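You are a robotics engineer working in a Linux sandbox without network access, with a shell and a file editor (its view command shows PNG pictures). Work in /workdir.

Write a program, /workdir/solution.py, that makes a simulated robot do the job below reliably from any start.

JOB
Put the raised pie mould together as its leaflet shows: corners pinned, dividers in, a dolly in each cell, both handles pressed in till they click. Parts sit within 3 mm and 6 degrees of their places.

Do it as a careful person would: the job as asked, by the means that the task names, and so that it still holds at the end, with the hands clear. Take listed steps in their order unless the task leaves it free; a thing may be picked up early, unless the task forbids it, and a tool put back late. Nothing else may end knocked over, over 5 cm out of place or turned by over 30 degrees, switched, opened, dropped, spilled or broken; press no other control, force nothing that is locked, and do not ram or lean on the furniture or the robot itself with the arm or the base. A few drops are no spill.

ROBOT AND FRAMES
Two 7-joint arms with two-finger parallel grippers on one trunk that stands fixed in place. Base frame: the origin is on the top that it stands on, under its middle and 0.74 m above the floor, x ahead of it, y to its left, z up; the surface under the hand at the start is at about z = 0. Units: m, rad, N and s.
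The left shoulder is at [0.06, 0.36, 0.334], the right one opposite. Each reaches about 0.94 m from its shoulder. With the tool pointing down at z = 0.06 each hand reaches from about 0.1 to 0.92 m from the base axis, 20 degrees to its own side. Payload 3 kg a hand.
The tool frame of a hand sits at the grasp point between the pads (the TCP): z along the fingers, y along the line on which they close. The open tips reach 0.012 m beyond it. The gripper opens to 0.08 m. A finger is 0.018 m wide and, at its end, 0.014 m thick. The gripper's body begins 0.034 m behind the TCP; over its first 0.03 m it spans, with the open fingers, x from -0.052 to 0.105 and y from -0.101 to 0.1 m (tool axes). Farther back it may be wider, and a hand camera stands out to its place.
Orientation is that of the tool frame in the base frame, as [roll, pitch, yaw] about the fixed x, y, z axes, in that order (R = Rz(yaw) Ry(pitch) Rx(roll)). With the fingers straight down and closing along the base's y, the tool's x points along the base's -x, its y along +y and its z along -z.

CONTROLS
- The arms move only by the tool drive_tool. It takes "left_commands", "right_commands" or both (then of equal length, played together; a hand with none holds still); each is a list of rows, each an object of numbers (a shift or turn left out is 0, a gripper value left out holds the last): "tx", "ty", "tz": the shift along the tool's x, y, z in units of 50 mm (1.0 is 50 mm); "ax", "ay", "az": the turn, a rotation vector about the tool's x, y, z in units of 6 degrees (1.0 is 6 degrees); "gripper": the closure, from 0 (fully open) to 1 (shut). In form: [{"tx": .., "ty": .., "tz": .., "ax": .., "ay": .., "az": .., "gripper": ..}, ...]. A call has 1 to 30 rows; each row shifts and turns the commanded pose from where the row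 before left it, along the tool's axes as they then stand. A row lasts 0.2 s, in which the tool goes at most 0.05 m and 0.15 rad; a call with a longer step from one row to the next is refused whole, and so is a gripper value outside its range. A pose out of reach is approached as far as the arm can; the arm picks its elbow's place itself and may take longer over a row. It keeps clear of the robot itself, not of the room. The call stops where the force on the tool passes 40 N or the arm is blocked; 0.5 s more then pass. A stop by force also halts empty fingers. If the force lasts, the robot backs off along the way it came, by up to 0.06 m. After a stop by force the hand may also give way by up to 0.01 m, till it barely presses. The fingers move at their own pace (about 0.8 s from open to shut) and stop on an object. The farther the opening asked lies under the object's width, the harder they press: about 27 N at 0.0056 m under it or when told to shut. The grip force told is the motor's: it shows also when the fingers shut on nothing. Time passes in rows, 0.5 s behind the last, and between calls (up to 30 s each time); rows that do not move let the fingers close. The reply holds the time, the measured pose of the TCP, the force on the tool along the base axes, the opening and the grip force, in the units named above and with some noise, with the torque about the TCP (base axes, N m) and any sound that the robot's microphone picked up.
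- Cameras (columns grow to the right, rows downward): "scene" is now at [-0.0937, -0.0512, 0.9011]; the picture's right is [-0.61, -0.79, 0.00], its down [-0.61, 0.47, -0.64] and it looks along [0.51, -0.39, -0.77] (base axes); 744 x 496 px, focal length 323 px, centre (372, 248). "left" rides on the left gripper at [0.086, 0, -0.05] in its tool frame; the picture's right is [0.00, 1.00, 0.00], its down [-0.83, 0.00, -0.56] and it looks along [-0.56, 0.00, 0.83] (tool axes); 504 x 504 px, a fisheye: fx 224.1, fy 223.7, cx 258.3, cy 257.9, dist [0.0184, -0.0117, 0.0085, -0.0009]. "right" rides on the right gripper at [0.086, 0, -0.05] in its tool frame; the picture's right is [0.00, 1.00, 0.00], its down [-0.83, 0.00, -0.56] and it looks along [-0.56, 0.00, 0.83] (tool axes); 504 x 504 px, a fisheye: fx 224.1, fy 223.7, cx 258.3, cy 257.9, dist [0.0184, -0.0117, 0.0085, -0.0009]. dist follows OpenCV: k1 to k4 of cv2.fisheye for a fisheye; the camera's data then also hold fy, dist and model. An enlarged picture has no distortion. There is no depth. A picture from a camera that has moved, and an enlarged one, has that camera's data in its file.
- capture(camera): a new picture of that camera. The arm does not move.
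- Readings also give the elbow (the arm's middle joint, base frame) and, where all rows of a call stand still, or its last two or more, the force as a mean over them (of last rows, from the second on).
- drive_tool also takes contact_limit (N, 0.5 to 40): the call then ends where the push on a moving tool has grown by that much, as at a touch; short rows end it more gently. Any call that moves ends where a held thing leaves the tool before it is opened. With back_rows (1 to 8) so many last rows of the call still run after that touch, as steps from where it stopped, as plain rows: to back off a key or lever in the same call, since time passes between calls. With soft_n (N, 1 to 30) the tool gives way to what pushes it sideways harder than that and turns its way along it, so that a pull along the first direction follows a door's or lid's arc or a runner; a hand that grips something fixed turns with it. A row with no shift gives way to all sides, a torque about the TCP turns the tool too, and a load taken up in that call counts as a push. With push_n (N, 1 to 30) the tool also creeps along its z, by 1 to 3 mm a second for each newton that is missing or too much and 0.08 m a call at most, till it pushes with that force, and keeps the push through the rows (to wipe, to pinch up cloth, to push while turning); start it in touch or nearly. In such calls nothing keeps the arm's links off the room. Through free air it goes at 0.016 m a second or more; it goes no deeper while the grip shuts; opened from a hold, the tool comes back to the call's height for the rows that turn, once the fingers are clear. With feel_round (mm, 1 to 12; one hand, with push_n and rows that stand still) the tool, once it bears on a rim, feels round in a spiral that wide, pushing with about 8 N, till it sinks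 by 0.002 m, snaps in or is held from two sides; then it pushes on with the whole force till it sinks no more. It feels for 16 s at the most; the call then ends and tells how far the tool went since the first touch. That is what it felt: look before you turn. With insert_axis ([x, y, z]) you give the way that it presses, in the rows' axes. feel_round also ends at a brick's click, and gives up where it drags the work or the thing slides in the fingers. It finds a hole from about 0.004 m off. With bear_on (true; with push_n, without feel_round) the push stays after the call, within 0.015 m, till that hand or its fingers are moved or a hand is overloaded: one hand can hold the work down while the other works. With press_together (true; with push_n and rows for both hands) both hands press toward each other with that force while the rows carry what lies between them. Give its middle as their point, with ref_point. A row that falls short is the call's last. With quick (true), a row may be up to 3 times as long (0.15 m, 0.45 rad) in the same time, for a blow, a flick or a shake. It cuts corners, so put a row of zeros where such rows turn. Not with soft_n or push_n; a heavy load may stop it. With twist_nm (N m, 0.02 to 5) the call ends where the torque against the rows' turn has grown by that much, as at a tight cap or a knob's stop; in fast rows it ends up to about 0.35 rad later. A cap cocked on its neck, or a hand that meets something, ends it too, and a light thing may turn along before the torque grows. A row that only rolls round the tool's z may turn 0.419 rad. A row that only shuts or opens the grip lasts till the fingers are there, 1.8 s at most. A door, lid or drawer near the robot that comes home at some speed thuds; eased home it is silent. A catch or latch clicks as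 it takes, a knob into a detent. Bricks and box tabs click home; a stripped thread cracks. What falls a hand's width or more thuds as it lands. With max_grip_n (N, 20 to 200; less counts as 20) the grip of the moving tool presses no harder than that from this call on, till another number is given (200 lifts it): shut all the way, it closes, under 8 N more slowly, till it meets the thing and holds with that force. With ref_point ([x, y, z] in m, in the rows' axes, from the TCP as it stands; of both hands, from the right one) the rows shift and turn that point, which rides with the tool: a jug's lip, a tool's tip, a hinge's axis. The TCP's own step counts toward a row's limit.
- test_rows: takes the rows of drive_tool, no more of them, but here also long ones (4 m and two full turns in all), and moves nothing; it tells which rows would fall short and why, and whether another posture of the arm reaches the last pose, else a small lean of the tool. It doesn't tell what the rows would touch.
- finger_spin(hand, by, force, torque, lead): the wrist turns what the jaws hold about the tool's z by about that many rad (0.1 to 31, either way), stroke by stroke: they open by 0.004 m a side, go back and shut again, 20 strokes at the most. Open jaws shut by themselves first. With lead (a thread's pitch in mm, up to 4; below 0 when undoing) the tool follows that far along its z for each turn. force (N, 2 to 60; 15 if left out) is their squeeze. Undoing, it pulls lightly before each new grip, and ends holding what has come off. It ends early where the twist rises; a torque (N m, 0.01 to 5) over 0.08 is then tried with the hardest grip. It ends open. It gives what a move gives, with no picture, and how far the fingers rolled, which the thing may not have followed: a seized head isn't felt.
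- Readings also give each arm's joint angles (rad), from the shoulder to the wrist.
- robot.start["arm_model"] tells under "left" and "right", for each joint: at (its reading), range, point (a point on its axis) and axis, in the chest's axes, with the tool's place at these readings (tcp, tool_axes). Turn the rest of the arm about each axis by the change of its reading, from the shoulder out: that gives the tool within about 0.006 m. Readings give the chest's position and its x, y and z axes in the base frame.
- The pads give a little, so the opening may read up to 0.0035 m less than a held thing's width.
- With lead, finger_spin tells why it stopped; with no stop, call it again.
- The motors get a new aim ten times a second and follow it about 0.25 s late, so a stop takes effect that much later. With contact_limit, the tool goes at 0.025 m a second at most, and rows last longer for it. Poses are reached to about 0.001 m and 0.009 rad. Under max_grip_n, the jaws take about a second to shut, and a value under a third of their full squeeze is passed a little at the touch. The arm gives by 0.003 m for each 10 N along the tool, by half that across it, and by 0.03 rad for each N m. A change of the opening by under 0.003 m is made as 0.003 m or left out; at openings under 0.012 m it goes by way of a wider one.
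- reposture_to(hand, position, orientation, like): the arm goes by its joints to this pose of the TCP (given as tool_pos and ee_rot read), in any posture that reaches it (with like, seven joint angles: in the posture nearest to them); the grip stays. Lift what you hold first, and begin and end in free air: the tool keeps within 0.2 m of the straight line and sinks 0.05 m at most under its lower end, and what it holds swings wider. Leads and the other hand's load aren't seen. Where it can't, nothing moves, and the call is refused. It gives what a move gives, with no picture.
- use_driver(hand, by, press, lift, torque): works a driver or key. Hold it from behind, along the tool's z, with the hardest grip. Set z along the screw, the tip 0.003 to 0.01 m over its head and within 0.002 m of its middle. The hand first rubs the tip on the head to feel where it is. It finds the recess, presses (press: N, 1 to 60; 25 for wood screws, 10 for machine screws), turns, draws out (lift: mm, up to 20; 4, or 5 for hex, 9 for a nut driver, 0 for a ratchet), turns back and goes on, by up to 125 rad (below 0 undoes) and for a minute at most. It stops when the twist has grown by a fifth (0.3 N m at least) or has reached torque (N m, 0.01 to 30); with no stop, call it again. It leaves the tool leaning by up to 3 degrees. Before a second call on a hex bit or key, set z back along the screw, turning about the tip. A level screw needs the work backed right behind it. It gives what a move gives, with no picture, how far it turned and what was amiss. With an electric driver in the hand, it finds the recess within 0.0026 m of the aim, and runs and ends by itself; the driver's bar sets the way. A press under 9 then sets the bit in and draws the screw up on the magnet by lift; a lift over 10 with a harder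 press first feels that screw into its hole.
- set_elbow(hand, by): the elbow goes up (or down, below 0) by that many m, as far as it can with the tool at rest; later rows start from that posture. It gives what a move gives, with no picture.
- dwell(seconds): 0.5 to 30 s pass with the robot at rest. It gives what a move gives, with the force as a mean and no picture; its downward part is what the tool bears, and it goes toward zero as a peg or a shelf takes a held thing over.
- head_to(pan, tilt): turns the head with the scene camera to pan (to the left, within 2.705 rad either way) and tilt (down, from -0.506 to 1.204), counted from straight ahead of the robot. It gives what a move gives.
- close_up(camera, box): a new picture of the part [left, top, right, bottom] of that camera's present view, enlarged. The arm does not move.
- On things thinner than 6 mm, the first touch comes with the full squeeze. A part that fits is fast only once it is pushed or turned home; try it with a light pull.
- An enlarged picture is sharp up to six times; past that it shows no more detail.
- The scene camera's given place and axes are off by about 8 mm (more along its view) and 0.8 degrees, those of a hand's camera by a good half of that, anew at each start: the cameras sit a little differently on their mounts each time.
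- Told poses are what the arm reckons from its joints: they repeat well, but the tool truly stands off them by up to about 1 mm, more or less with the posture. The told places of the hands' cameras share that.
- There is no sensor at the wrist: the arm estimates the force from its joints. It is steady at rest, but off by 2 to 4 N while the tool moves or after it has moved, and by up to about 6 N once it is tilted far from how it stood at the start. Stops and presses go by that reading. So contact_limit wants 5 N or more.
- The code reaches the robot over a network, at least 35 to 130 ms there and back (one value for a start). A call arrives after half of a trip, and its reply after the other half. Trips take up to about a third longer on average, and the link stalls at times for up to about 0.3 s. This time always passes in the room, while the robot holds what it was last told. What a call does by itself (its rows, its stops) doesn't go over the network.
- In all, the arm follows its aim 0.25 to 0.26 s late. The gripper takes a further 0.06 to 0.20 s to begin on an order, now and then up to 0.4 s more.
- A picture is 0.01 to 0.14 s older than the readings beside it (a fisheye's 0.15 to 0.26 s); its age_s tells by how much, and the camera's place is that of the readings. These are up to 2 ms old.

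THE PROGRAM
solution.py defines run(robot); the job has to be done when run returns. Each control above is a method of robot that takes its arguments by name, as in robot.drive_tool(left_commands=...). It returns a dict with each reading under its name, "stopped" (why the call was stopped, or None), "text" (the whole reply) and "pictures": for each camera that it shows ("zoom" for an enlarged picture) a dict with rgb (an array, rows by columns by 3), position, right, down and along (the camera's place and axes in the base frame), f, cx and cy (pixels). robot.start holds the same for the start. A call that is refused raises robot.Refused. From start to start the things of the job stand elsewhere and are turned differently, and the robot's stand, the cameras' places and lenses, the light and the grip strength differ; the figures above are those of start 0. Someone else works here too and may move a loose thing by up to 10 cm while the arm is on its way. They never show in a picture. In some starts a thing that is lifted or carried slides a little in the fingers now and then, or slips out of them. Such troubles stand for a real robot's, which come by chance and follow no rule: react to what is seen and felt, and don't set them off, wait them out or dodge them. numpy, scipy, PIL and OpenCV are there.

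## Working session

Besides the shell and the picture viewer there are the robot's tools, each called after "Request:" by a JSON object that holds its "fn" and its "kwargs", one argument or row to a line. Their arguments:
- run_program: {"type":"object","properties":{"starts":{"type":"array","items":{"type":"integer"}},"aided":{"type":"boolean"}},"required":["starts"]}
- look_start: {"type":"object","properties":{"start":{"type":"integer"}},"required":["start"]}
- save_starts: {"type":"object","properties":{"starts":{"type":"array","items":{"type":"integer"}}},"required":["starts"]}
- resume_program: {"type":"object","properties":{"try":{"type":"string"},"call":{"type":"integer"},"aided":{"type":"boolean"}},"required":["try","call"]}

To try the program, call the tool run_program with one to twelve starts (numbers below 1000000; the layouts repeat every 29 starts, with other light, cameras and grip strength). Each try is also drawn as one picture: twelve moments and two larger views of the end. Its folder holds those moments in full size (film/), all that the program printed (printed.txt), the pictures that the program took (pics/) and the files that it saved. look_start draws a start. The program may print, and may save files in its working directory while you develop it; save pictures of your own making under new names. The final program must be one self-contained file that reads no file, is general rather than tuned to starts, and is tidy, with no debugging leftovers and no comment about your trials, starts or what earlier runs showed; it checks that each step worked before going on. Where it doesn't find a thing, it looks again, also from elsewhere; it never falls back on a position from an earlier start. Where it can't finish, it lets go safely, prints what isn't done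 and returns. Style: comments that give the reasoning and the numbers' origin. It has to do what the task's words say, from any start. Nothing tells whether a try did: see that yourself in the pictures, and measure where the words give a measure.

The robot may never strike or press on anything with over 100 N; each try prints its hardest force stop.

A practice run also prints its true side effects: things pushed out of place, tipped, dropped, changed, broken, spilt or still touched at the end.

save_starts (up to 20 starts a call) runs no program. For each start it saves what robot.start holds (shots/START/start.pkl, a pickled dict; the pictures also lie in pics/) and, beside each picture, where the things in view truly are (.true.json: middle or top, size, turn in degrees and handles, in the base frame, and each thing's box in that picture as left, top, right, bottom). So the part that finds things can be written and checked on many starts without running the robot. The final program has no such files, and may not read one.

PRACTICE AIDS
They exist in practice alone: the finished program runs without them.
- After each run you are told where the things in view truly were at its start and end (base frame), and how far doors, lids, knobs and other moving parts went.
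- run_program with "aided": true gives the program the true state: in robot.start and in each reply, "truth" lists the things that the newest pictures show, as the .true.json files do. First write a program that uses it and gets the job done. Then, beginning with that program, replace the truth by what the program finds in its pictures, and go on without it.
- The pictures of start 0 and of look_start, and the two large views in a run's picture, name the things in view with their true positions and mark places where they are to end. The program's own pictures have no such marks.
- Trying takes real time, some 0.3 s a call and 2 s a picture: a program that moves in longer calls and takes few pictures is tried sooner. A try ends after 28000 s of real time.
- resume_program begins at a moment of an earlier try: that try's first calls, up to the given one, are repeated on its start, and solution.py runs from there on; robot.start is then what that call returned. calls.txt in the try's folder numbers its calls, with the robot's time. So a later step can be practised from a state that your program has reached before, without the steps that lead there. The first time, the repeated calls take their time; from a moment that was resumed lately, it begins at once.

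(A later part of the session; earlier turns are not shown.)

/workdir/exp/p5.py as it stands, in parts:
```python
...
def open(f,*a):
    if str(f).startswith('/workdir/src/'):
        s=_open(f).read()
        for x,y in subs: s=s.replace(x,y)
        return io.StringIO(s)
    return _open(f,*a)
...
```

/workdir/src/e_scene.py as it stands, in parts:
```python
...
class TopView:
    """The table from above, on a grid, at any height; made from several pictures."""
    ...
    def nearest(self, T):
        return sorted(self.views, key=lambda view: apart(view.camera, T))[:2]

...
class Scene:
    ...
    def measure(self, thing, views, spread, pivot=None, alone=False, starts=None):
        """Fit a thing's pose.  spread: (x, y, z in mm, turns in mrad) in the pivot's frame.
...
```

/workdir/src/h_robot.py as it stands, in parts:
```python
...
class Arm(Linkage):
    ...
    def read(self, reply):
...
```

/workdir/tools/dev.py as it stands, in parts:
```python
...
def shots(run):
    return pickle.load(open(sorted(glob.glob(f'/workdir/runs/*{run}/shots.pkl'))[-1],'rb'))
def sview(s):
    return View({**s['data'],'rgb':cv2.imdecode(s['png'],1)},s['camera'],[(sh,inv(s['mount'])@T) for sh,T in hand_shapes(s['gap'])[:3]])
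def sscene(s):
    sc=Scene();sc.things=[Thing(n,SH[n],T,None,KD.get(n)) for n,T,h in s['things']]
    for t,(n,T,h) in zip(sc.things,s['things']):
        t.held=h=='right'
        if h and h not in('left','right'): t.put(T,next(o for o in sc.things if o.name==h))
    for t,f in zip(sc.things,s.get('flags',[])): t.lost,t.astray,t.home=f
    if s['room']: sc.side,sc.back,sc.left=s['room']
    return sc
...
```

View /workdir/view/a.png

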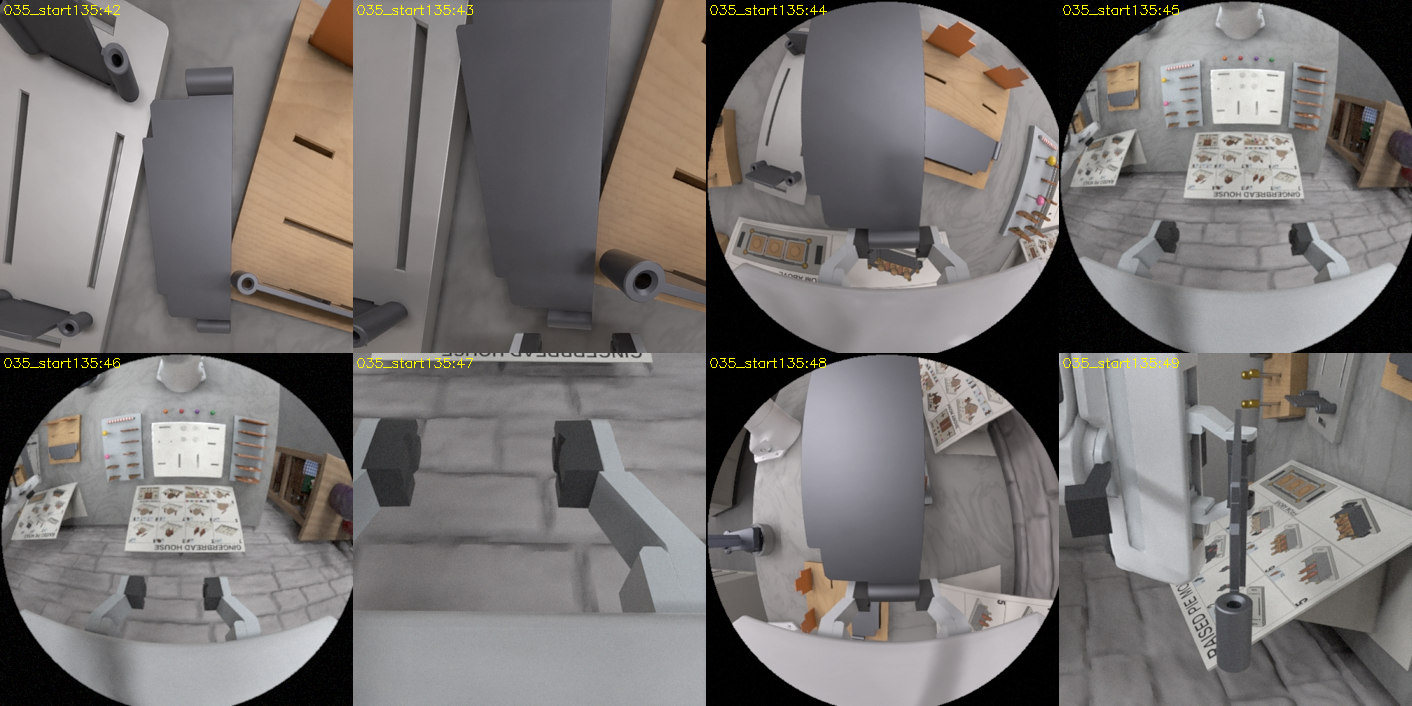

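```bash
cd /workdir; sed -n '/^class Boxes/,$p' src/f_arm.py; cat src/h_robot.py
```

```text
class Boxes:
    """Boxes with their middles, axes and half sizes."""

    def __init__(self, middle, axes, half):
        self.middle, self.axes, self.half = middle, axes, half

    @staticmethod
    def of(items):
        rows = [(apply(T, (low + high) / 2), T[:3, :3], (high - low) / 2)
                for shape, T in items for low, high in shape.boxes]
        return Boxes(*map(np.array, zip(*rows)))

    def to_points(self, points):
        """Distance from each point to the nearest box."""
        local = points @ np.hstack(self.axes) - (self.middle[:, None] @ self.axes).ravel()
        beyond = np.maximum(abs(local) - self.half.ravel(), 0) ** 2
        return np.sqrt((beyond[..., 0::3] + beyond[..., 1::3] + beyond[..., 2::3]).min(-1))

    def lowest(self, poses):
        """Height of the lowest corner, for each pose of these boxes."""
        up = poses[:, 2, :3]
        reach = (abs(up @ self.axes) * self.half[:, None]).sum(2)
        return (self.middle @ up.T - reach).min(0) + poses[:, 2, 3]

    def to_boxes(self, other, poses, enough=0.04):
        """For each pose of the other boxes, a lower bound on their distance from these."""
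        middle = other.middle @ poses[:, :3, :3].swapaxes(1, 2) + poses[:, None, :3, 3]
        local = middle @ np.hstack(self.axes) - (self.middle[:, None] @ self.axes).ravel()
        local = local.reshape(*middle.shape[:2], -1, 3)
        rough = norm(np.maximum(abs(local) - self.half, 0)) - norm(other.half)[:, None]
        n, i, j = np.nonzero(rough < enough)
        R = self.axes[j].swapaxes(1, 2) @ poses[n, :3, :3] @ other.axes[i]
        d, mine, theirs = local[n, i, j], self.half[j], other.half[i]
        gap_a = abs(d) - mine - (abs(R) @ theirs[..., None])[..., 0]
        gap_b = abs(d[:, None] @ R)[:, 0] - theirs - (mine[:, None] @ abs(R))[:, 0]
        out = np.full(len(poses), enough)
        np.minimum.at(out, n, np.maximum(norm(np.maximum(gap_a, 0)), norm(np.maximum(gap_b, 0))))
        return out


def hand_shapes(gap, tool=np.eye(4)):
    fingers = [(FINGER, tool @ flat(yaw=k * PI) @ flat(y=gap / 2)) for k in (0, 1)]
    return fingers + [(PALM, tool), (CAMERA, tool)]


@functools.cache
def hand_boxes(gap):
    return Boxes.of(hand_shapes(gap))


class Room:
    """How much free room an arm has among the things, with an opening and perhaps a load."""

    def __init__(self, scene, arm, gap, without=None, load=None):
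        self.arm = arm
        fixed, sheet, wedge = Shape(), Shape(), Shape()
        fixed.block((-2000, 2000), (-2000, scene.side / MM - 15), (0, 2000))  # side wall
        fixed.block((scene.back / MM, 2000), (-2000, 2000), (0, 2000))        # back wall
        fixed.block((-110, 80), (-28, 28), (0, 102))                          # camera mast
        fixed.block((-120, 0), (-18, 18), (0, 1000))
        fixed.block((100, 700), (scene.left / MM, 900), (0, 50))              # the other kit
        sheet.block((-210, 210), (0, 327), (-60, 2))
        wedge.block((-210, 210), (95, 190), (0, 133))
        resting = arm.other.chain(arm.other.q)
        self.other = arm.other.balls(resting)
        large = [(fixed, np.eye(4))] + hand_shapes(arm.other.gap, resting[8])
        small = [(TABLE, np.eye(4))]
        for thing in scene.present():
            if thing.shape is LEAFLET:
                large += [(wedge, thing.pose), (sheet, thing.pose @ pose(turn=(LEAFLET_SLOPE, 0, 0)))]
            elif without is None or without not in (thing, thing.holder):
                small.append((thing.shape, thing.pose))
        self.large, self.small = Boxes.of(large), Boxes.of(small)
        self.hand = Boxes.of(hand_shapes(gap) + ([load] if load else []))
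        self.body = Boxes.of(hand_shapes(gap)[2:])

    def for_hand(self, tools):
        """Room round the hand; less is counted near the large things, which are known roughly."""
        return np.minimum(self.large.to_boxes(self.hand, tools, 0.044) - 0.004,
                          self.small.to_boxes(self.hand, tools))

    def for_arm(self, frames):
        """Room between the arm and the things, the other arm, itself and its own hand."""
        balls, r = self.arm.balls(frames), BALL_RADIUS
        trunk, moving = BALL_FRAME <= 2, BALL_FRAME > 0
        wrist, before_wrist = slice(-12, None), slice(0, -9)
        room = (self.large.to_points(balls[:, moving]) - r[moving]).min(1)
        n, k = np.nonzero((balls[..., 2] - r < 0.15) & ~trunk)
        np.minimum.at(room, n, self.small.to_points(balls[n, k]) - r[k])
        itself = norm(balls[:, wrist, None] - balls[:, None, trunk]) - r[trunk] - r[wrist, None]
        other = cdist(balls[:, ~trunk].reshape(-1, 3), self.other) - r
        other = other.min(1).reshape(len(balls), -1) - r[~trunk]
        both = np.concatenate([balls[:, before_wrist], self.other + 0 * balls], 1)
        both = (both - frames[:, 8, None, :3, 3]) @ frames[:, 8, :3, :3]
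        # The drive stops by itself where palm or camera come within 35 mm of the robot.
        hand = np.minimum(self.hand.to_points(both), self.body.to_points(both) - 0.024)
        hand = hand - np.r_[r[before_wrist], r]
        return np.min([room, itself.min((1, 2)), other.min(1), hand.min(1)], 0)

# ----------------------------------------------------------------------- arm's drive

def told_camera(picture):
    T = pose(picture["position"])
    u, _, v = np.linalg.svd(np.stack([picture[k] for k in ("right", "down", "along")], 1))
    T[:3, :3] = u @ v
    return T


class Arm(Linkage):
    """One arm with its gripper and its camera."""

    def __init__(self, robot, name):
        super().__init__(name)
        self.robot, self.clicks, self.stop = robot, 0, ""
        self.read(robot.start)
        self.aim = self.tool  # rows count from the pose last commanded, not from the one reached
        self.over = None      # the pose from which the hand last came down
        self.lens = View(robot.start["pictures"][name], None)
        self.told_mount = inv(self.tool) @ told_camera(self.lens.data)
        self.mount, self.calibrated = self.told_mount, False

    @property
    def pose(self):
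        """Lets the hand be the holder of a thing."""
        return self.tool

    def read(self, reply):
        position, angles, self.q, self.gap, self.force = (
            np.array(reply[f"{self.name}_{key}"], float)
            for key in ("tool_pos", "ee_rot", "joint angles", "finger_gap", "wrist_force"))
        self.tool = pose(position, Rotation.from_euler("xyz", angles).as_rotvec())
        self.clicks += bool(re.search("heard:.*(snap|click)", reply["text"]))
        note('HEARD', re.search("heard:.*", reply["text"])[0], reply['time']) if 'heard:' in reply['text'] else 0
        _state['time'] = reply['time']  #dev

    def call(self, control, aim, **arguments):
        """Make one move; True unless something stopped it."""
        reply = control(**arguments)
        self.read(reply)
        self.other.gap = reply[f"{self.other.name}_finger_gap"]
        note('   stop at', (inv(aim) @ self.tool)[:3, 3] * 1000) if aim is not None and 'blocked' in (reply['stopped'] or '') else 0
        self.aim = self.tool if reply["stopped"] else aim
        self.stop = reply["stopped"] or ""
        note('FEEL', re.sub('(left|right)_.*|chest.*|head.*', '', reply['text']).replace('\n', ' '), self.force) if 'push_n' in arguments else 0
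        note('STOP', reply['stopped'][:150], self.force, self.gap) if reply['stopped'] and 'as was asked' not in reply['stopped'] else 0
        return not reply["stopped"]

    def drive(self, rows, aim, **options):
        return self.call(self.robot.drive_tool, aim, **{f"{self.name}_commands": rows}, **options)

    def line(self, *poses, step=0.02, tries=3, **options):
        """Go straight from pose to pose, by at most step metres a row; True unless stopped."""
        rows = []
        for before, T in zip((self.aim, *poses), poses):
            change = inv(before) @ T
            shift, turn = change[:3, 3], turn_of(change)
            count = min(int(max(norm(shift) / step, norm(turn) / 0.1)) + 1, 30 // len(poses))
            for i in range(count):
                row = np.r_[shift @ pose(turn=turn * i / count)[:3, :3] / 0.05, turn / np.radians(6)]
                rows.append(dict(zip(("tx", "ty", "tz", "ax", "ay", "az"), (row / count).tolist())))
        if self.drive(rows, poses[-1], **options):
            return True
        # Joints that stick in a slow move count as blocked.  Go on unless a limb is named:
        # what the hand meets is felt as a force.
        stalled = re.search(r"blocked(;| \(hand on)", self.stop) and norm(self.force) < 5
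        if stalled and "contact_limit" in options and tries > 1:
            return self.line(poses[-1], step=step, tries=tries - 1, **options)
        return False

    def feel_in(self, force):
        """Press straight down and feel round by 3 mm for an opening; True if the tool sank in."""
        before = self.tool
        stopped = not self.drive([{"tz": 0.0}] * 2, None, push_n=force, feel_round=3,
                                 insert_axis=(-self.tool[2, :3]).tolist())
        self.aim = self.tool
        if not stopped:  # only a stop makes the commanded pose known again
            self.line(raised(self.aim, -0.012), step=0.002, contact_limit=6)
        return before[2, 3] - self.tool[2, 3] > 0.002

    def open_to(self, gap):
        self.drive([{"gripper": float(np.clip(1 - gap / 0.08, 0, 1))}], self.aim)

    def go(self, q, splits=3):
        """Go to a posture by the joints; False if the arm chose another one for that pose.

        A move that swings too wide or too low for one call is halved.  So is one that the
        robot refuses, as it does where the way leads through a singular posture.
        """
        frames = self.chain(np.linspace(self.q, q, 9))
        T, way = frames[-1, 8], frames[:, 8, :3, 3]
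        swing = norm(way - np.linspace(way[0], way[-1], 9)).max()
        sag = way[[0, -1], 2].min() - way[:, 2].min()
        free = None
        if swing < 0.17 and sag < 0.035:  # the task allows 0.2 and 0.05 m
            with contextlib.suppress(self.robot.Refused):
                angles = Rotation.from_matrix(T[:3, :3]).as_euler("xyz")
                free = self.call(self.robot.reposture_to, T, hand=self.name, like=q.tolist(),
                                 position=T[:3, 3].tolist(), orientation=angles.tolist())
            note('refused', self.q, q) if free is None else 0
        if free is None and splits:
            return self.go((self.q + q) / 2, splits - 1) and self.go(q, splits - 1)
        if free is None:  # so short a piece is as good as straight
            free = self.line(T)
        if not free:
            self.shunned.append(q)
            raise Trouble("the arm was stopped on its way")
        off = norm(self.balls(self.chain(self.q)) - self.balls(frames[-1])).max()
        note('off posture', self.q - q, off) if off > .015 else 0
        return off < 0.03

    def look(self, at=None):
        """A picture of the hand camera: all of it, or enlarged round the given points."""
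        if at is None:
            picture = self.robot.capture(camera=self.name)["pictures"][self.name]
        else:
            uv = self.lens.pixels(apply(inv(self.tool @ self.mount), at))
            # The palm fills the picture from row 430 down.
            low, high = np.clip(uv.min(0) - 15, 40, 350), np.clip(uv.max(0) + 15, 120, (464, 425))
            if max(high - low) > 330:  # an enlargement that wide is coarser than the fisheye
                return self.look()
            reply = self.robot.close_up(camera=self.name, box=np.r_[low, high].round().tolist())
            picture = reply["pictures"]["zoom"]
        camera = told_camera(picture) @ inv(self.told_mount) @ self.mount
        view = View(picture, camera, hand_shapes(self.gap, inv(self.mount))[:3]
                    + hand_shapes(self.other.gap, inv(camera) @ self.other.tool))
        keep(self, view)
        return view

    def calibrate(self):
        """Find where the camera truly sits from its pictures of the hand; True if that worked."""
        views = []
        for gap in (0.08, 0.04):
            self.open_to(gap)
            views.append((self.look(), draw_hand_edges(self.gap)))
        fingers = apply(self.tool, np.array([(0, -0.03, 0.02), (0, 0.03, -0.03)]))
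        views.append((self.look(fingers), views[-1][1]))
        mount = self.told_mount
        for spread in ((5, 5, 8, 8, 8, 8), (1, 1, 2, 8, 8, 8)):  # the task's figures, in mm and mrad
            fit = Fit([(view, edges, lambda x: inv(mount @ moved(x)), []) for view, edges in views],
                      np.array(spread) * 0.001)
            mount = mount @ moved(fit.x)
            note('calibrate', (fit.x * 1000).round(1), fit.support)
        if fit.support > SURE:
            self.mount, self.calibrated = mount, True
        return self.calibrated
```

```bash
cd /workdir; cat src/e_stray.py; sed -n '/^class Kind/,$p;/^Hold/,/^class Kind/p' src/c_parts.py | head -120
```

```text
# ----------------------------------------------------------------------- fallen parts

SIDES = unit(RNG.normal(size=(400, 3)))  # directions from which a part may be seen


@functools.cache
def outlines(shape):
    """For each of the SIDES: 40 points on the edges seen from it, their directions, their length."""
    rows = []
    for side in SIDES:
        eye = shape.middle() + 0.25 * side
        points = shape.edges_from(eye)
        length = np.cumsum(~shape.hides(eye, points, -0.1 * MM) * norm(np.cross(shape.along, side)))
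        pick = np.searchsorted(length, np.linspace(0, length[-1], 42)[1:-1])
        rows.append((points[pick] - shape.middle(), shape.along[pick], length[-1]))
    return [np.array(column, np.float32) for column in zip(*rows)]


def changed(view, before):
    """Pixels at or near a change of colour since a picture from the same pose (to 2 px)."""
    new, old = (cv2.GaussianBlur(v.log, (0, 0), 0.8) for v in (view, before))
    new -= np.median((new - old)[40:300, 100:400], (0, 1))
    near = np.ones((5, 5))
    beyond = np.maximum(new - cv2.dilate(old, near), cv2.erode(old, near) - new).max(2)
    return np.clip(cv2.dilate(beyond, np.ones((7, 7))) / 0.04 - 1, 0, 1)


def pixel_size(view):
    """Of a pixel on the table, a little to the side of the camera."""
    return 1.1 * view.camera[2, 3] / view.data["f"]


def strange_edges(scene, view):
    """The edges in a picture that no known thing explains: twice their heading, complex."""
    rows, columns = np.gradient(cv2.GaussianBlur(view.log, (0, 0), 0.8), axis=(0, 1))
    doubled = ((rows - 1j * columns) ** 2).mean(2)
    strength = abs(doubled)
    weight = strength / (cv2.dilate(strength, np.ones((5, 5))) + 1e-12)
    for before in scene.first_views:
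        if view.fisheye and abs(before.camera - view.camera).max() < 0.02:
            weight *= changed(view, before)
    radius = max(round(1.5 * MM / pixel_size(view)), 2)
    for thing in scene.present():
        T = inv(view.camera) @ thing.pose
        for uv in seen_edges(view, thing.shape, T, scene.screens(view, thing))[1]:
            cv2.circle(weight, np.rint(uv).astype(int), radius, 0, -1)
    for shape, T in view.hand[:2]:
        uv = view.pixels(apply(T, shape.corners())).clip(-9999, 9999)
        cv2.fillConvexPoly(weight, cv2.convexHull(uv.astype(np.int32)), 0)
    return doubled / (strength + 0.025 ** 2) * weight


class Hunt:
    """Searches pictures for a part in any pose: many guesses, of which the best breed."""

    def __init__(self, scene, part, views):
        self.scene, self.part, self.views = scene, part, views
        self.edges = [strange_edges(scene, view) for view in views]

    def score(self, turns, middles, blur):
        """Length of the drawn edges that lie along strange ones, less a share for the rest."""
        points, along, length = outlines(self.part.shape)
        total = np.zeros(len(turns))
        for view, edges in zip(self.views, self.edges):
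            width = max(blur / pixel_size(view), 1)
            field = gaussian_filter(edges, width) * width  # about 1 on a lone edge
            field = np.pad(field / np.maximum(abs(field), 1), 1)
            R = (view.camera[:3, :3].T @ turns).astype(np.float32)
            P = apply(inv(view.camera), middles).astype(np.float32)[:, None]
            side = ((-P @ R)[:, 0] @ SIDES.T.astype(np.float32)).argmax(1)
            P = points[side] @ R.swapaxes(1, 2) + P
            uv = view.pixels(P)
            run = (view.pixels(P + MM * along[side] @ R.swapaxes(1, 2)) - uv) @ [1, 1j] + 1e-9
            u, v = np.rint(uv + 1).clip(0, np.array(field.shape[::-1]) - 1).astype(int).T
            match = (field[v, u].T * run.conj() / run).real.mean(1)
            total += (match - 0.1) * length[side] / length.max()
        return total / len(self.views)

    def guesses(self, spots, count):
        """Poses at the spots: lying on any side on what is there, or leaning on something."""
        shape = self.part.shape
        half = np.ptp(shape.corners(), axis=0) / 2
        axis = RNG.choice(3, count, p=half ** -2 / (half ** -2).sum())  # broad sides down, mostly
        angles = np.array([(0, PI / 2, 0), (PI / 2, 0, 0), (0, 0, 0)])[axis]
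        turns = Rotation.from_euler("xyz", np.c_[PI * RNG.integers(2, size=count), np.zeros(count),
                                                 RNG.uniform(-PI, PI, count)])
        leaning = RNG.random(count) < 0.3
        tilts = Rotation.from_rotvec(RNG.normal(0, 0.4, (count, 3)) * leaning[:, None])
        turns = (tilts * turns * Rotation.from_rotvec(angles)).as_matrix()
        middles = spots[RNG.integers(len(spots), size=count)]
        middles[:, 2] += abs(turns[:, 2]) @ half
        return turns, middles

    def best(self, spots, count):
        """The likeliest poses near the spots on the table, the best first."""
        spots = np.c_[spots, self.scene.ground(np.c_[spots, np.zeros(len(spots))])]
        busy, size = 0, norm(np.ptp(self.part.shape.corners(), axis=0))
        for view, edges in zip(self.views, self.edges):  # only where there are strange edges
            uv = view.pixels(apply(inv(view.camera), spots + (0, 0, 0.01)))
            crowd = cv2.GaussianBlur(abs(edges), (0, 0), size / 4 / pixel_size(view))
            busy = busy + np.sqrt(map_coordinates(crowd, uv.T[::-1], order=0))
        spots = spots[np.argsort(-busy)[:3000]]
        turns, middles = self.guesses(spots, count)
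        for blur in np.array([4, 4, 3, 3, 2, 2, 1.5, 1, 1]) * MM:
            pieces = np.array_split(np.arange(len(turns)), len(turns) // 13000 + 1)
            score = np.concatenate([self.score(turns[i], middles[i], blur) for i in pieces])
            kept = self.distinct(turns, middles, score, 1.5 * blur, 200)
            parents = np.tile(kept, 40)
            shake = RNG.normal(size=(len(parents), 6)) * RNG.uniform(0, blur, (len(parents), 1))
            shake[:len(kept)] = 0
            turns = Rotation.from_rotvec(shake[:, 3:] * (6, 6, 2) / size).as_matrix() @ turns[parents]
            middles, score = middles[parents] + shake[:, :3], score[kept]
        poses = np.tile(np.eye(4), (len(score), 1, 1))
        poses[:, :3, :3], poses[:, :3, 3] = turns[:len(score)], middles[:len(score)]
        kept = self.distinct(turns, middles, score, 0.008, 4)
        note('   hunt', self.part.name, score[kept].round(2), middles[kept[0]])
        return list(poses[kept] @ pose(-self.part.shape.middle()))

    def distinct(self, turns, middles, score, spacing, count):
        """The best guesses, leaving out those that fill nearly the same box as a better one."""
        order = np.argsort(-score)[:3000]
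        half = np.ptp(self.part.shape.corners(), axis=0) / 2
        if not self.part.kind.turns:
            half[:2] = 0
        kept = []
        while len(order) and len(kept) < count:
            kept.append(order[0])
            sines = np.sqrt(abs(1 - (turns[order] * turns[order[0]]).sum(1) ** 2))
            reversed_ = turns[order, :, 2] @ turns[order[0], :, 2] < 0
            away = norm(middles[order] - middles[order[0]])
            away += np.minimum((sines * half).max(1) / 2 + reversed_, 0.01)
            order = order[away > spacing]
        return np.array(kept)


def suspects(scene, part, top):
    """Yield poses in which a lost part seems to show in the pictures from above."""
    last = part.pose
    seats = scene.seats(part) + [(scene.base, T) for T in scene.open_places(part.kind)]
    fits = []
    for T in [last] + [holder.pose @ T for holder, T in seats]:
        if scene.could_rest(part, T):
            part.put(T, None)
            fits.append(scene.measure(part, top.nearest(T), part.kind.play))
    part.put(last, None)
    fits.sort(key=lambda fit: -fit.support)
    yield from (fit.pose for fit in fits[:2] if fit.support > 0.3)
    hunt = Hunt(scene, part, top.views)
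    spots = RNG.uniform((-0.05, scene.side, 0.001), (scene.back, scene.left, 0.001), (30000, 3))
    for leaflet in (thing for thing in scene.things if thing.shape is LEAFLET):
        spots = spots[Boxes.of([(LEAFLET, leaflet.pose)]).to_points(spots) > 0]
    while True:
        T = hunt.best(spots[:, :2], 100000)[0]
        yield T
        spots = spots[norm(spots - apply(T, part.shape.middle())) > 0.05]
Hold = collections.namedtuple("Hold", "floor width heading shift slant cost", defaults=(0,) * 4)


class Kind:
class Kind:
    """A sort of part.

    turns:  in how many turns about the upright it fits its place; None for any
    gates:  heights above its place at which it has to meet a slot, a hole or a groove
    wobble: by how many mrad it may turn in a slot, about its own x, y and z
    places: (x, y, z, yaw in degrees) on the base, from the leaflet's plan
    sunk:   how deep it stands in its place, so that no finger can hold it below that
    """

    def __init__(self, name, shape, holds, turns, gates, wobble, places, sunk=0):
        self.name, self.shape, self.holds, self.turns = name, shape, holds, turns
        self.gates, self.sunk = np.array(gates) * MM, sunk * MM
        self.play = (1.3, 1.3, 0.7, *wobble)
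        self.places = [in_mm(*place) for place in places]

    def symmetries(self):
        return [flat(yaw=yaw) for yaw in np.linspace(0, 2 * PI, self.turns or 16, endpoint=False)]


def in_mm(x, y, z, yaw=0):
    return flat(x * MM, y * MM, z * MM, np.radians(yaw))


SHORT = Kind("short wall", draw_short_wall(),
             [Hold(42, 4), Hold(48, 4), Hold(42, 47.3, 90, cost=3)], turns=2, gates=[8],
             wobble=(30, 3, 15), places=[(90, 0, 6, 90), (-90, 0, 6, 90)])
LONG = Kind("long wall", draw_long_wall(),
            [Hold(42, 4), Hold(48, 4), Hold(42, 4, 0, 45), Hold(42, 4, 0, -45), Hold(58, 4, cost=7)],
            turns=1, gates=[32, 8], wobble=(30, 2, 8), places=[(0, 32, 6, 0), (0, -32, 6, 180)])
PIN = Kind("pin", draw_pin(), [Hold(60, 14, None)], turns=None, gates=[67], wobble=(25, 25, 0),
           places=[(x, y, 7) for x in (90, -90) for y in (32, -32)], sunk=67)
DIVIDER = Kind("divider", draw_divider(),
               [Hold(51, 3), Hold(60, 3), Hold(40, 59, 90, cost=5)], turns=2, gates=[60],
               wobble=(30, 3, 12), places=[(29, 0, 14, 90), (-29, 0, 14, 90)])
# The knob's two cones face each other at 0.72 rad: held so, the hand fits into a corner.
DOLLY = Kind("dolly", draw_dolly(),
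             [Hold(63, 27, None), Hold(71, 27, None),
              Hold(78, 28, None, 0, 0.72), Hold(78, 28, None, 0, -0.72)], turns=4, gates=[78],
             wobble=(3, 3, 30), places=[(0, 0, 14), (59, 0, 14), (-59, 0, 14)])
# Beside the short wall there is room only for fingers that hold a handle by its ends.
HANDLE = Kind("handle", draw_handle(),
              [Hold(12, 48, 90), Hold(17, 48, 90), Hold(22, 48, 90), Hold(24, 48, 90, 4),
               Hold(24, 48, 90, -4), Hold(12, 16), Hold(20, 16)], turns=2, gates=[8],
              wobble=(5, 3, 25), places=[(120, 0, 6, 90), (-120, 0, 6, 90)])
ORDER = (SHORT, LONG, PIN, DIVIDER, DOLLY, HANDLE)

# Where a part can be pinched once it has fallen, or when it is passed from hand to hand:
# (range of x, either side; range of z; its axis along which the fingers close, None where it is
# round; its width there).
PINCHES = {
    SHORT: [((0, 0), (48, 62), X, 48), ((0, 14), (34, 34), Z, 68),
            ((36, 38), (22, 22), Z, 28), ((0, 14), (50, 58), Y, 4), ((0, 8), (12, 18), Y, 4)],
    LONG: [((0, 54), (34, 34), Z, 68), ((72, 78), (38, 38), Z, 60), ((94, 96), (52, 53), Z, 31),
           ((0, 66), (48, 56), Y, 4), ((60, 66), (18, 24), Y, 4)],
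    PIN: [((0, 0), (72, 77), None, 14), ((0, 0), (12, 54), None, 5)],
    DIVIDER: [((0, 0), (8, 50), X, 59), ((27, 30), (28, 28), Z, 56), ((0, 4), (60, 68), Y, 3),
              ((0, 18), (11, 45), Y, 3)],
    DOLLY: [((0, 0), (75, 79), None, 27), ((0, 0), (9, 42), Y, 44), ((0, 0), (9, 42), X, 44)],
    HANDLE: [((0, 0), (14, 32), X, 48), ((0, 8), (19, 19), Z, 38), ((0, 20), (14, 32), Y, 16)],
}

# The slots and holes of the two wooden holders in which the kit stands.
IN_RACK = ([(LONG, in_mm(0, y, 10)) for y in (30, 90)]
           + [(SHORT, in_mm(x, -30, 10)) for x in (-56, 56)]
           + [(DIVIDER, in_mm(x, -90, 9)) for x in (-56, 56)])
IN_BLOCK = ([(PIN, in_mm(x, y, 6)) for x in (-22.4, 22.4) for y in (-2, 43)]
            + [(HANDLE, in_mm(x, -47, 24)) for x in (-41, 41)])

TABLE = Shape()
TABLE.block((-2000, 2000), (-2000, 2000), (-100, 0))
```

```bash
cd /workdir; cat tools/ed.py; cat tools/dev.py | head -60; cat tools/devhooks.py; ls runs | tail -32 | tr '\n' ' '
```

```text
def sub(f,*pairs):
    f='/workdir/src/'+f if '/' not in f else f
    s=open(f).read()
    for a,b in zip(pairs[::2],pairs[1::2]):
        assert s.count(a)==1,(f,a,s.count(a))
        s=s.replace(a,b)
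    open(f,'w').write(s)
def between(f,a,b,new):
    f='/workdir/src/'+f;s=open(f).read();assert s.count(a)==1,(a,s.count(a));i=s.index(a);j=s.index(b,i) if b else len(s)
    open(f,'w').write(s[:i]+new+s[j:])
import pickle,sys,time
import glob
note=print
for f in sorted(glob.glob('/workdir/src/*.py')): exec(compile(open(f).read(),f,'exec'))
np.set_printoptions(precision=3,suppress=True,linewidth=200)
def told(p):
    T=np.eye(4);R=np.stack([p['right'],p['down'],p['along']],1);u,_,v=np.linalg.svd(R);T[:3,:3]=u@v;T[:3,3]=p['position'];return T
def tool(r,h):
    T=np.eye(4);T[:3,:3]=Rotation.from_euler('xyz',r[h+'_ee_rot']).as_matrix();T[:3,3]=r[h+'_tool_pos'];return T
def six(x): return pose(x[:3],x[3:6])
def draw(view,items,sc=2,txt=''):
    im=cv2.resize((255*(view.rgb/255.)**.75).astype(np.uint8),None,fx=sc,fy=sc,interpolation=cv2.INTER_CUBIC)
    for k,(shape,T,scr) in enumerate(items):
        for u in seen_edges(view,shape,T,scr)[1]:
            x,y=np.rint((u+.5)*sc-.5).astype(int); im[y,x]=[(0,255,0),(255,0,255),(0,255,255),(255,255,0)][k%4]
    cv2.putText(im,txt,(3,14),0,.45,(255,255,0))
    return im
def sheet(ims,cols,f='/workdir/view/a.png'):
    h=max(i.shape[0] for i in ims);w=max(i.shape[1] for i in ims)
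    ims=[np.pad(i,((0,h-i.shape[0]),(0,w-i.shape[1]),(0,0))) for i in ims]
    while len(ims)%cols: ims.append(ims[0]*0)
    cv2.imwrite(f,np.vstack([np.hstack(ims[i:i+cols]) for i in range(0,len(ims),cols)])[...,::-1])
def dimfit(make,dims,sig,sights,spread,x0=None,its=(4,3,2,1.5,1,1)):
    "sights: (view, place(x), screens); joint fit of dims (dict, mm) and x"
    keys=list(sig);x=np.zeros(len(spread)) if x0 is None else x0.copy();d0=dict(dims);dims=dict(dims)
    for gate in its:
        sh=make(**dims);alt=[make(**{**dims,k:dims[k]+1e-4}) for k in keys];A=[];r=[];w=[]
        for view,place,scr in sights:
            T=place(x);eye=inv(T)[:3,3];con=lambda s:s.points+s.radius[:,None]*unit(np.cross(s.along,s.points-eye))
            P,uv,run=seen_edges(view,sh,T,scr)
            if not len(P): continue
            from scipy.spatial import cKDTree
            idx=cKDTree(con(sh)).query(P)[1];n=run[:,::-1]*[-1,1]
            J=[((view.pixels(apply(place(x+d),P))-uv)*n).sum(1)/1e-6 for d in 1e-6*np.eye(len(x))]+[((view.pixels(apply(T,con(s)[idx]))-uv)*n).sum(1)/1e-4 if len(s.points)==len(sh.points) else 0*idx for s in alt]
            c=edge_strength(view,uv,run,np.full(len(P),10.),81);l,m,rr=c[:,:-2],c[:,1:-1],c[:,2:]
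            wh=(np.arange(1,80)-40+np.clip((rr-l)/np.maximum(2*(2*m-l-rr),1e-9),-1,1))/4
            near=((m>l)&(m>=rr))*m*m/(m*m+.035**2)*np.exp(-.5*(wh/gate)**2);k=near.argmax(1);i=np.arange(len(P))
            A.append(np.stack(J,1));r.append(wh[i,k]);w.append(near[i,k])
        A,r,w=map(np.concatenate,(A,r,w));pr=np.r_[spread,[sig[k] for k in keys]]**-2.
        H=(A.T*w)@A+np.diag(pr);s=np.linalg.solve(H,(A.T*w)@r-pr*np.r_[x,[dims[k]-d0[k] for k in keys]])
        x+=s[:len(x)]
        for k,v in zip(keys,s[len(x):]): dims[k]+=v
    print('support %.2f rms %.2f'%(w.mean(),np.sqrt((w*r*r).sum()/w.sum())),' '.join('%s=%.2f(%.2f)'%(k,dims[k],e) for k,e in zip(keys,np.sqrt(np.diag(np.linalg.inv(H)))[len(x):])))
    return dims,x
sys.path.insert(0,'/workdir/tools')
from plot import truth
def tpose(t): return flat(*t['centre'][:2],t['foot_top_z'][0],np.radians(t['yaw']))
def calview(p,run):
    M,Mn=pickle.load(open('/workdir/exp/mount.pkl','rb'))[run,p['hand']];return View(p,told(p)@inv(Mn)@M)
keep=lambda *a:None
SH={'leaflet':LEAFLET,'base':BASE,'rack':RACK,'block':BLOCK,'tray':TRAY,**{k.name:k.shape for k in ORDER}};KD={k.name:k for k in ORDER}
def shots(run):
    return pickle.load(open(sorted(glob.glob(f'/workdir/runs/*{run}/shots.pkl'))[-1],'rb'))
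def sview(s):
    return View({**s['data'],'rgb':cv2.imdecode(s['png'],1)},s['camera'],[(sh,inv(s['mount'])@T) for sh,T in hand_shapes(s['gap'])[:3]])
def sscene(s):
    sc=Scene();sc.things=[Thing(n,SH[n],T,None,KD.get(n)) for n,T,h in s['things']]
    for t,(n,T,h) in zip(sc.things,s['things']):
        t.held=h=='right'
        if h and h not in('left','right'): t.put(T,next(o for o in sc.things if o.name==h))
import pickle,time,traceback
np.set_printoptions(precision=3,suppress=True,linewidth=250)
_log=[];_shots=[];_state={}
def note(*a):
    with open('log.txt','a') as f: print('[%d]'%len(_shots),*a,file=f)
def keep(arm,view):
    sc=_state.get('scene')
    _shots.append(dict(data={k:v for k,v in view.data.items() if k!='rgb'},png=cv2.imencode('.png',view.rgb)[1],camera=view.camera,mount=arm.mount,told_mount=arm.told_mount,gap=arm.gap,q=arm.q,tool=arm.tool,
        flags=[(t.lost,t.astray,t.home) for t in sc.things] if sc else [],lq=arm.other.q,hand=arm.name,things=[(t.name,t.pose,t.holder.name if t.holder else None) for t in sc.things] if sc else [],room=(sc.side,getattr(sc,'back',None),getattr(sc,'left',None)) if sc else None))
def hook(*a): pass
def save(): pickle.dump(_shots,open('shots.pkl','wb'))
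if 'run' in globals():
    _run=run
    def run(robot):
        t=time.process_time()
        try: _run(robot)
        except Exception: print(traceback.format_exc()[-150:]);note(traceback.format_exc())
        note('cpu',time.process_time()-t);save()
020_start127 021_start123 022_start123 023_start123 024_start128 024_start129 024_start130 024_start131 024_start132 024_start133 024_start134 024_start135 024_start136 024_start137 024_start138 024_start139 025_start125 026_start131 027_start138 028_start95 029_start4 030_start4 031_start125 032_start125 033_start95 034_start125 035_start128 035_start129 035_start132 035_start134 035_start135 035_start136 
```

```bash
cd /workdir; sed -n 60,90p tools/dev.py; cat > exp/a1.py <<'E'
exec(open('/workdir/tools/dev.py').read())
note=lambda *a:None
res=collections.defaultdict(list)
for r in sys.argv[1:]:
    S=shots(r)
    first=[x for x in S[:8] if x['data'].get('model')=='fisheye' and abs(x['tool'][2,3]-.34)<.01 and x['gap']<.05 and not x['things']][1:]
    s1=next(s for s in S if s['things']);a=sscene(s1);b=sscene(S[-1])
    if not all(t.holder and t.holder.name=='base' for t in b.things if t.kind): continue
    top=TopView([sview(x) for x in first]);last=[sview(S[-1])]
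    for sc,tag in ((a,'kit'),(b,'base')):
        for t in sc.things:
            if t.kind and t.holder:
                for pres,v in ((tag=='kit',top.nearest(t.pose)),(tag=='base',last)):
                    f=sc.measure(t,v,t.kind.play);res[tag,t.name,pres].append((f.support,f.count))
for k in sorted(res):
    A=np.array(res[k]);print(k,len(A),'sup',np.percentile(A[:,0],[0,5,25,50,75,95,100]).round(2),'n',np.percentile(A[:,1],[0,50]))
E
OMP_NUM_THREADS=1 python exp/a1.py $(cd runs; ls -d 024_* 020_*)
```

```text
        if h and h not in('left','right'): t.put(T,next(o for o in sc.things if o.name==h))
    for t,f in zip(sc.things,s.get('flags',[])): t.lost,t.astray,t.home=f
    if s['room']: sc.side,sc.back,sc.left=s['room']
    return sc
def overlay(v,sc,scale=1.5,txt=''):
    it=[(t.shape,inv(v.camera)@t.pose) for t in sc.things]
    return draw(v,[(*a,v.hand+[b for b in it if b is not a]) for a in it],scale,txt)
('base', 'divider', False) 32 sup [0.02 0.02 0.04 0.11 0.17 0.22 0.33] n [38. 52.]
('base', 'divider', True) 32 sup [0.   0.03 0.26 0.38 0.43 0.55 0.58] n [ 0. 25.]
('base', 'dolly', False) 48 sup [0.03 0.05 0.1  0.13 0.17 0.24 0.26] n [ 95. 137.]
('base', 'dolly', True) 48 sup [0.   0.13 0.45 0.52 0.58 0.65 0.68] n [ 0.  63.5]
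('base', 'handle', False) 32 sup [0.01 0.01 0.04 0.06 0.13 0.22 0.28] n [10.  39.5]
('base', 'handle', True) 32 sup [0.   0.   0.29 0.5  0.58 0.7  0.9 ] n [ 0.  16.5]
('base', 'long wall', False) 32 sup [0.08 0.1  0.15 0.19 0.24 0.38 0.42] n [135. 185.]
('base', 'long wall', True) 32 sup [0.   0.24 0.32 0.43 0.49 0.58 0.64] n [ 0. 88.]
('base', 'pin', False) 64 sup [0.04 0.09 0.13 0.19 0.25 0.31 0.32] n [16. 37.]
('base', 'pin', True) 64 sup [0.   0.   0.49 0.56 0.6  0.65 0.69] n [ 0.  17.5]
('base', 'short wall', False) 32 sup [0.04 0.06 0.1  0.13 0.18 0.23 0.24] n [34. 54.]
('base', 'short wall', True) 32 sup [0.   0.08 0.3  0.35 0.42 0.55 0.6 ] n [ 0. 25.]
('kit', 'divider', False) 32 sup [0.   0.02 0.16 0.2  0.24 0.31 0.34] n [ 0. 36.]
('kit', 'divider', True) 32 sup [0.48 0.49 0.57 0.57 0.59 0.63 0.64] n [65. 75.]
('kit', 'handle', False) 32 sup [0.   0.01 0.04 0.09 0.13 0.22 0.35] n [ 0.  22.5]
('kit', 'handle', True) 32 sup [0.47 0.51 0.62 0.67 0.76 0.78 0.8 ] n [40.  50.5]
('kit', 'long wall', False) 32 sup [0.   0.04 0.14 0.22 0.26 0.31 0.34] n [  0. 127.]
('kit', 'long wall', True) 32 sup [0.32 0.33 0.38 0.42 0.45 0.48 0.5 ] n [226.  273.5]
('kit', 'pin', False) 64 sup [0.   0.   0.09 0.17 0.23 0.32 0.45] n [ 0. 25.]
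('kit', 'pin', True) 64 sup [0.48 0.49 0.57 0.59 0.61 0.65 0.7 ] n [41. 49.]
('kit', 'short wall', False) 32 sup [0.   0.02 0.11 0.16 0.19 0.23 0.3 ] n [ 0. 55.]
('kit', 'short wall', True) 32 sup [0.38 0.39 0.43 0.46 0.48 0.51 0.53] n [108. 116.]
```

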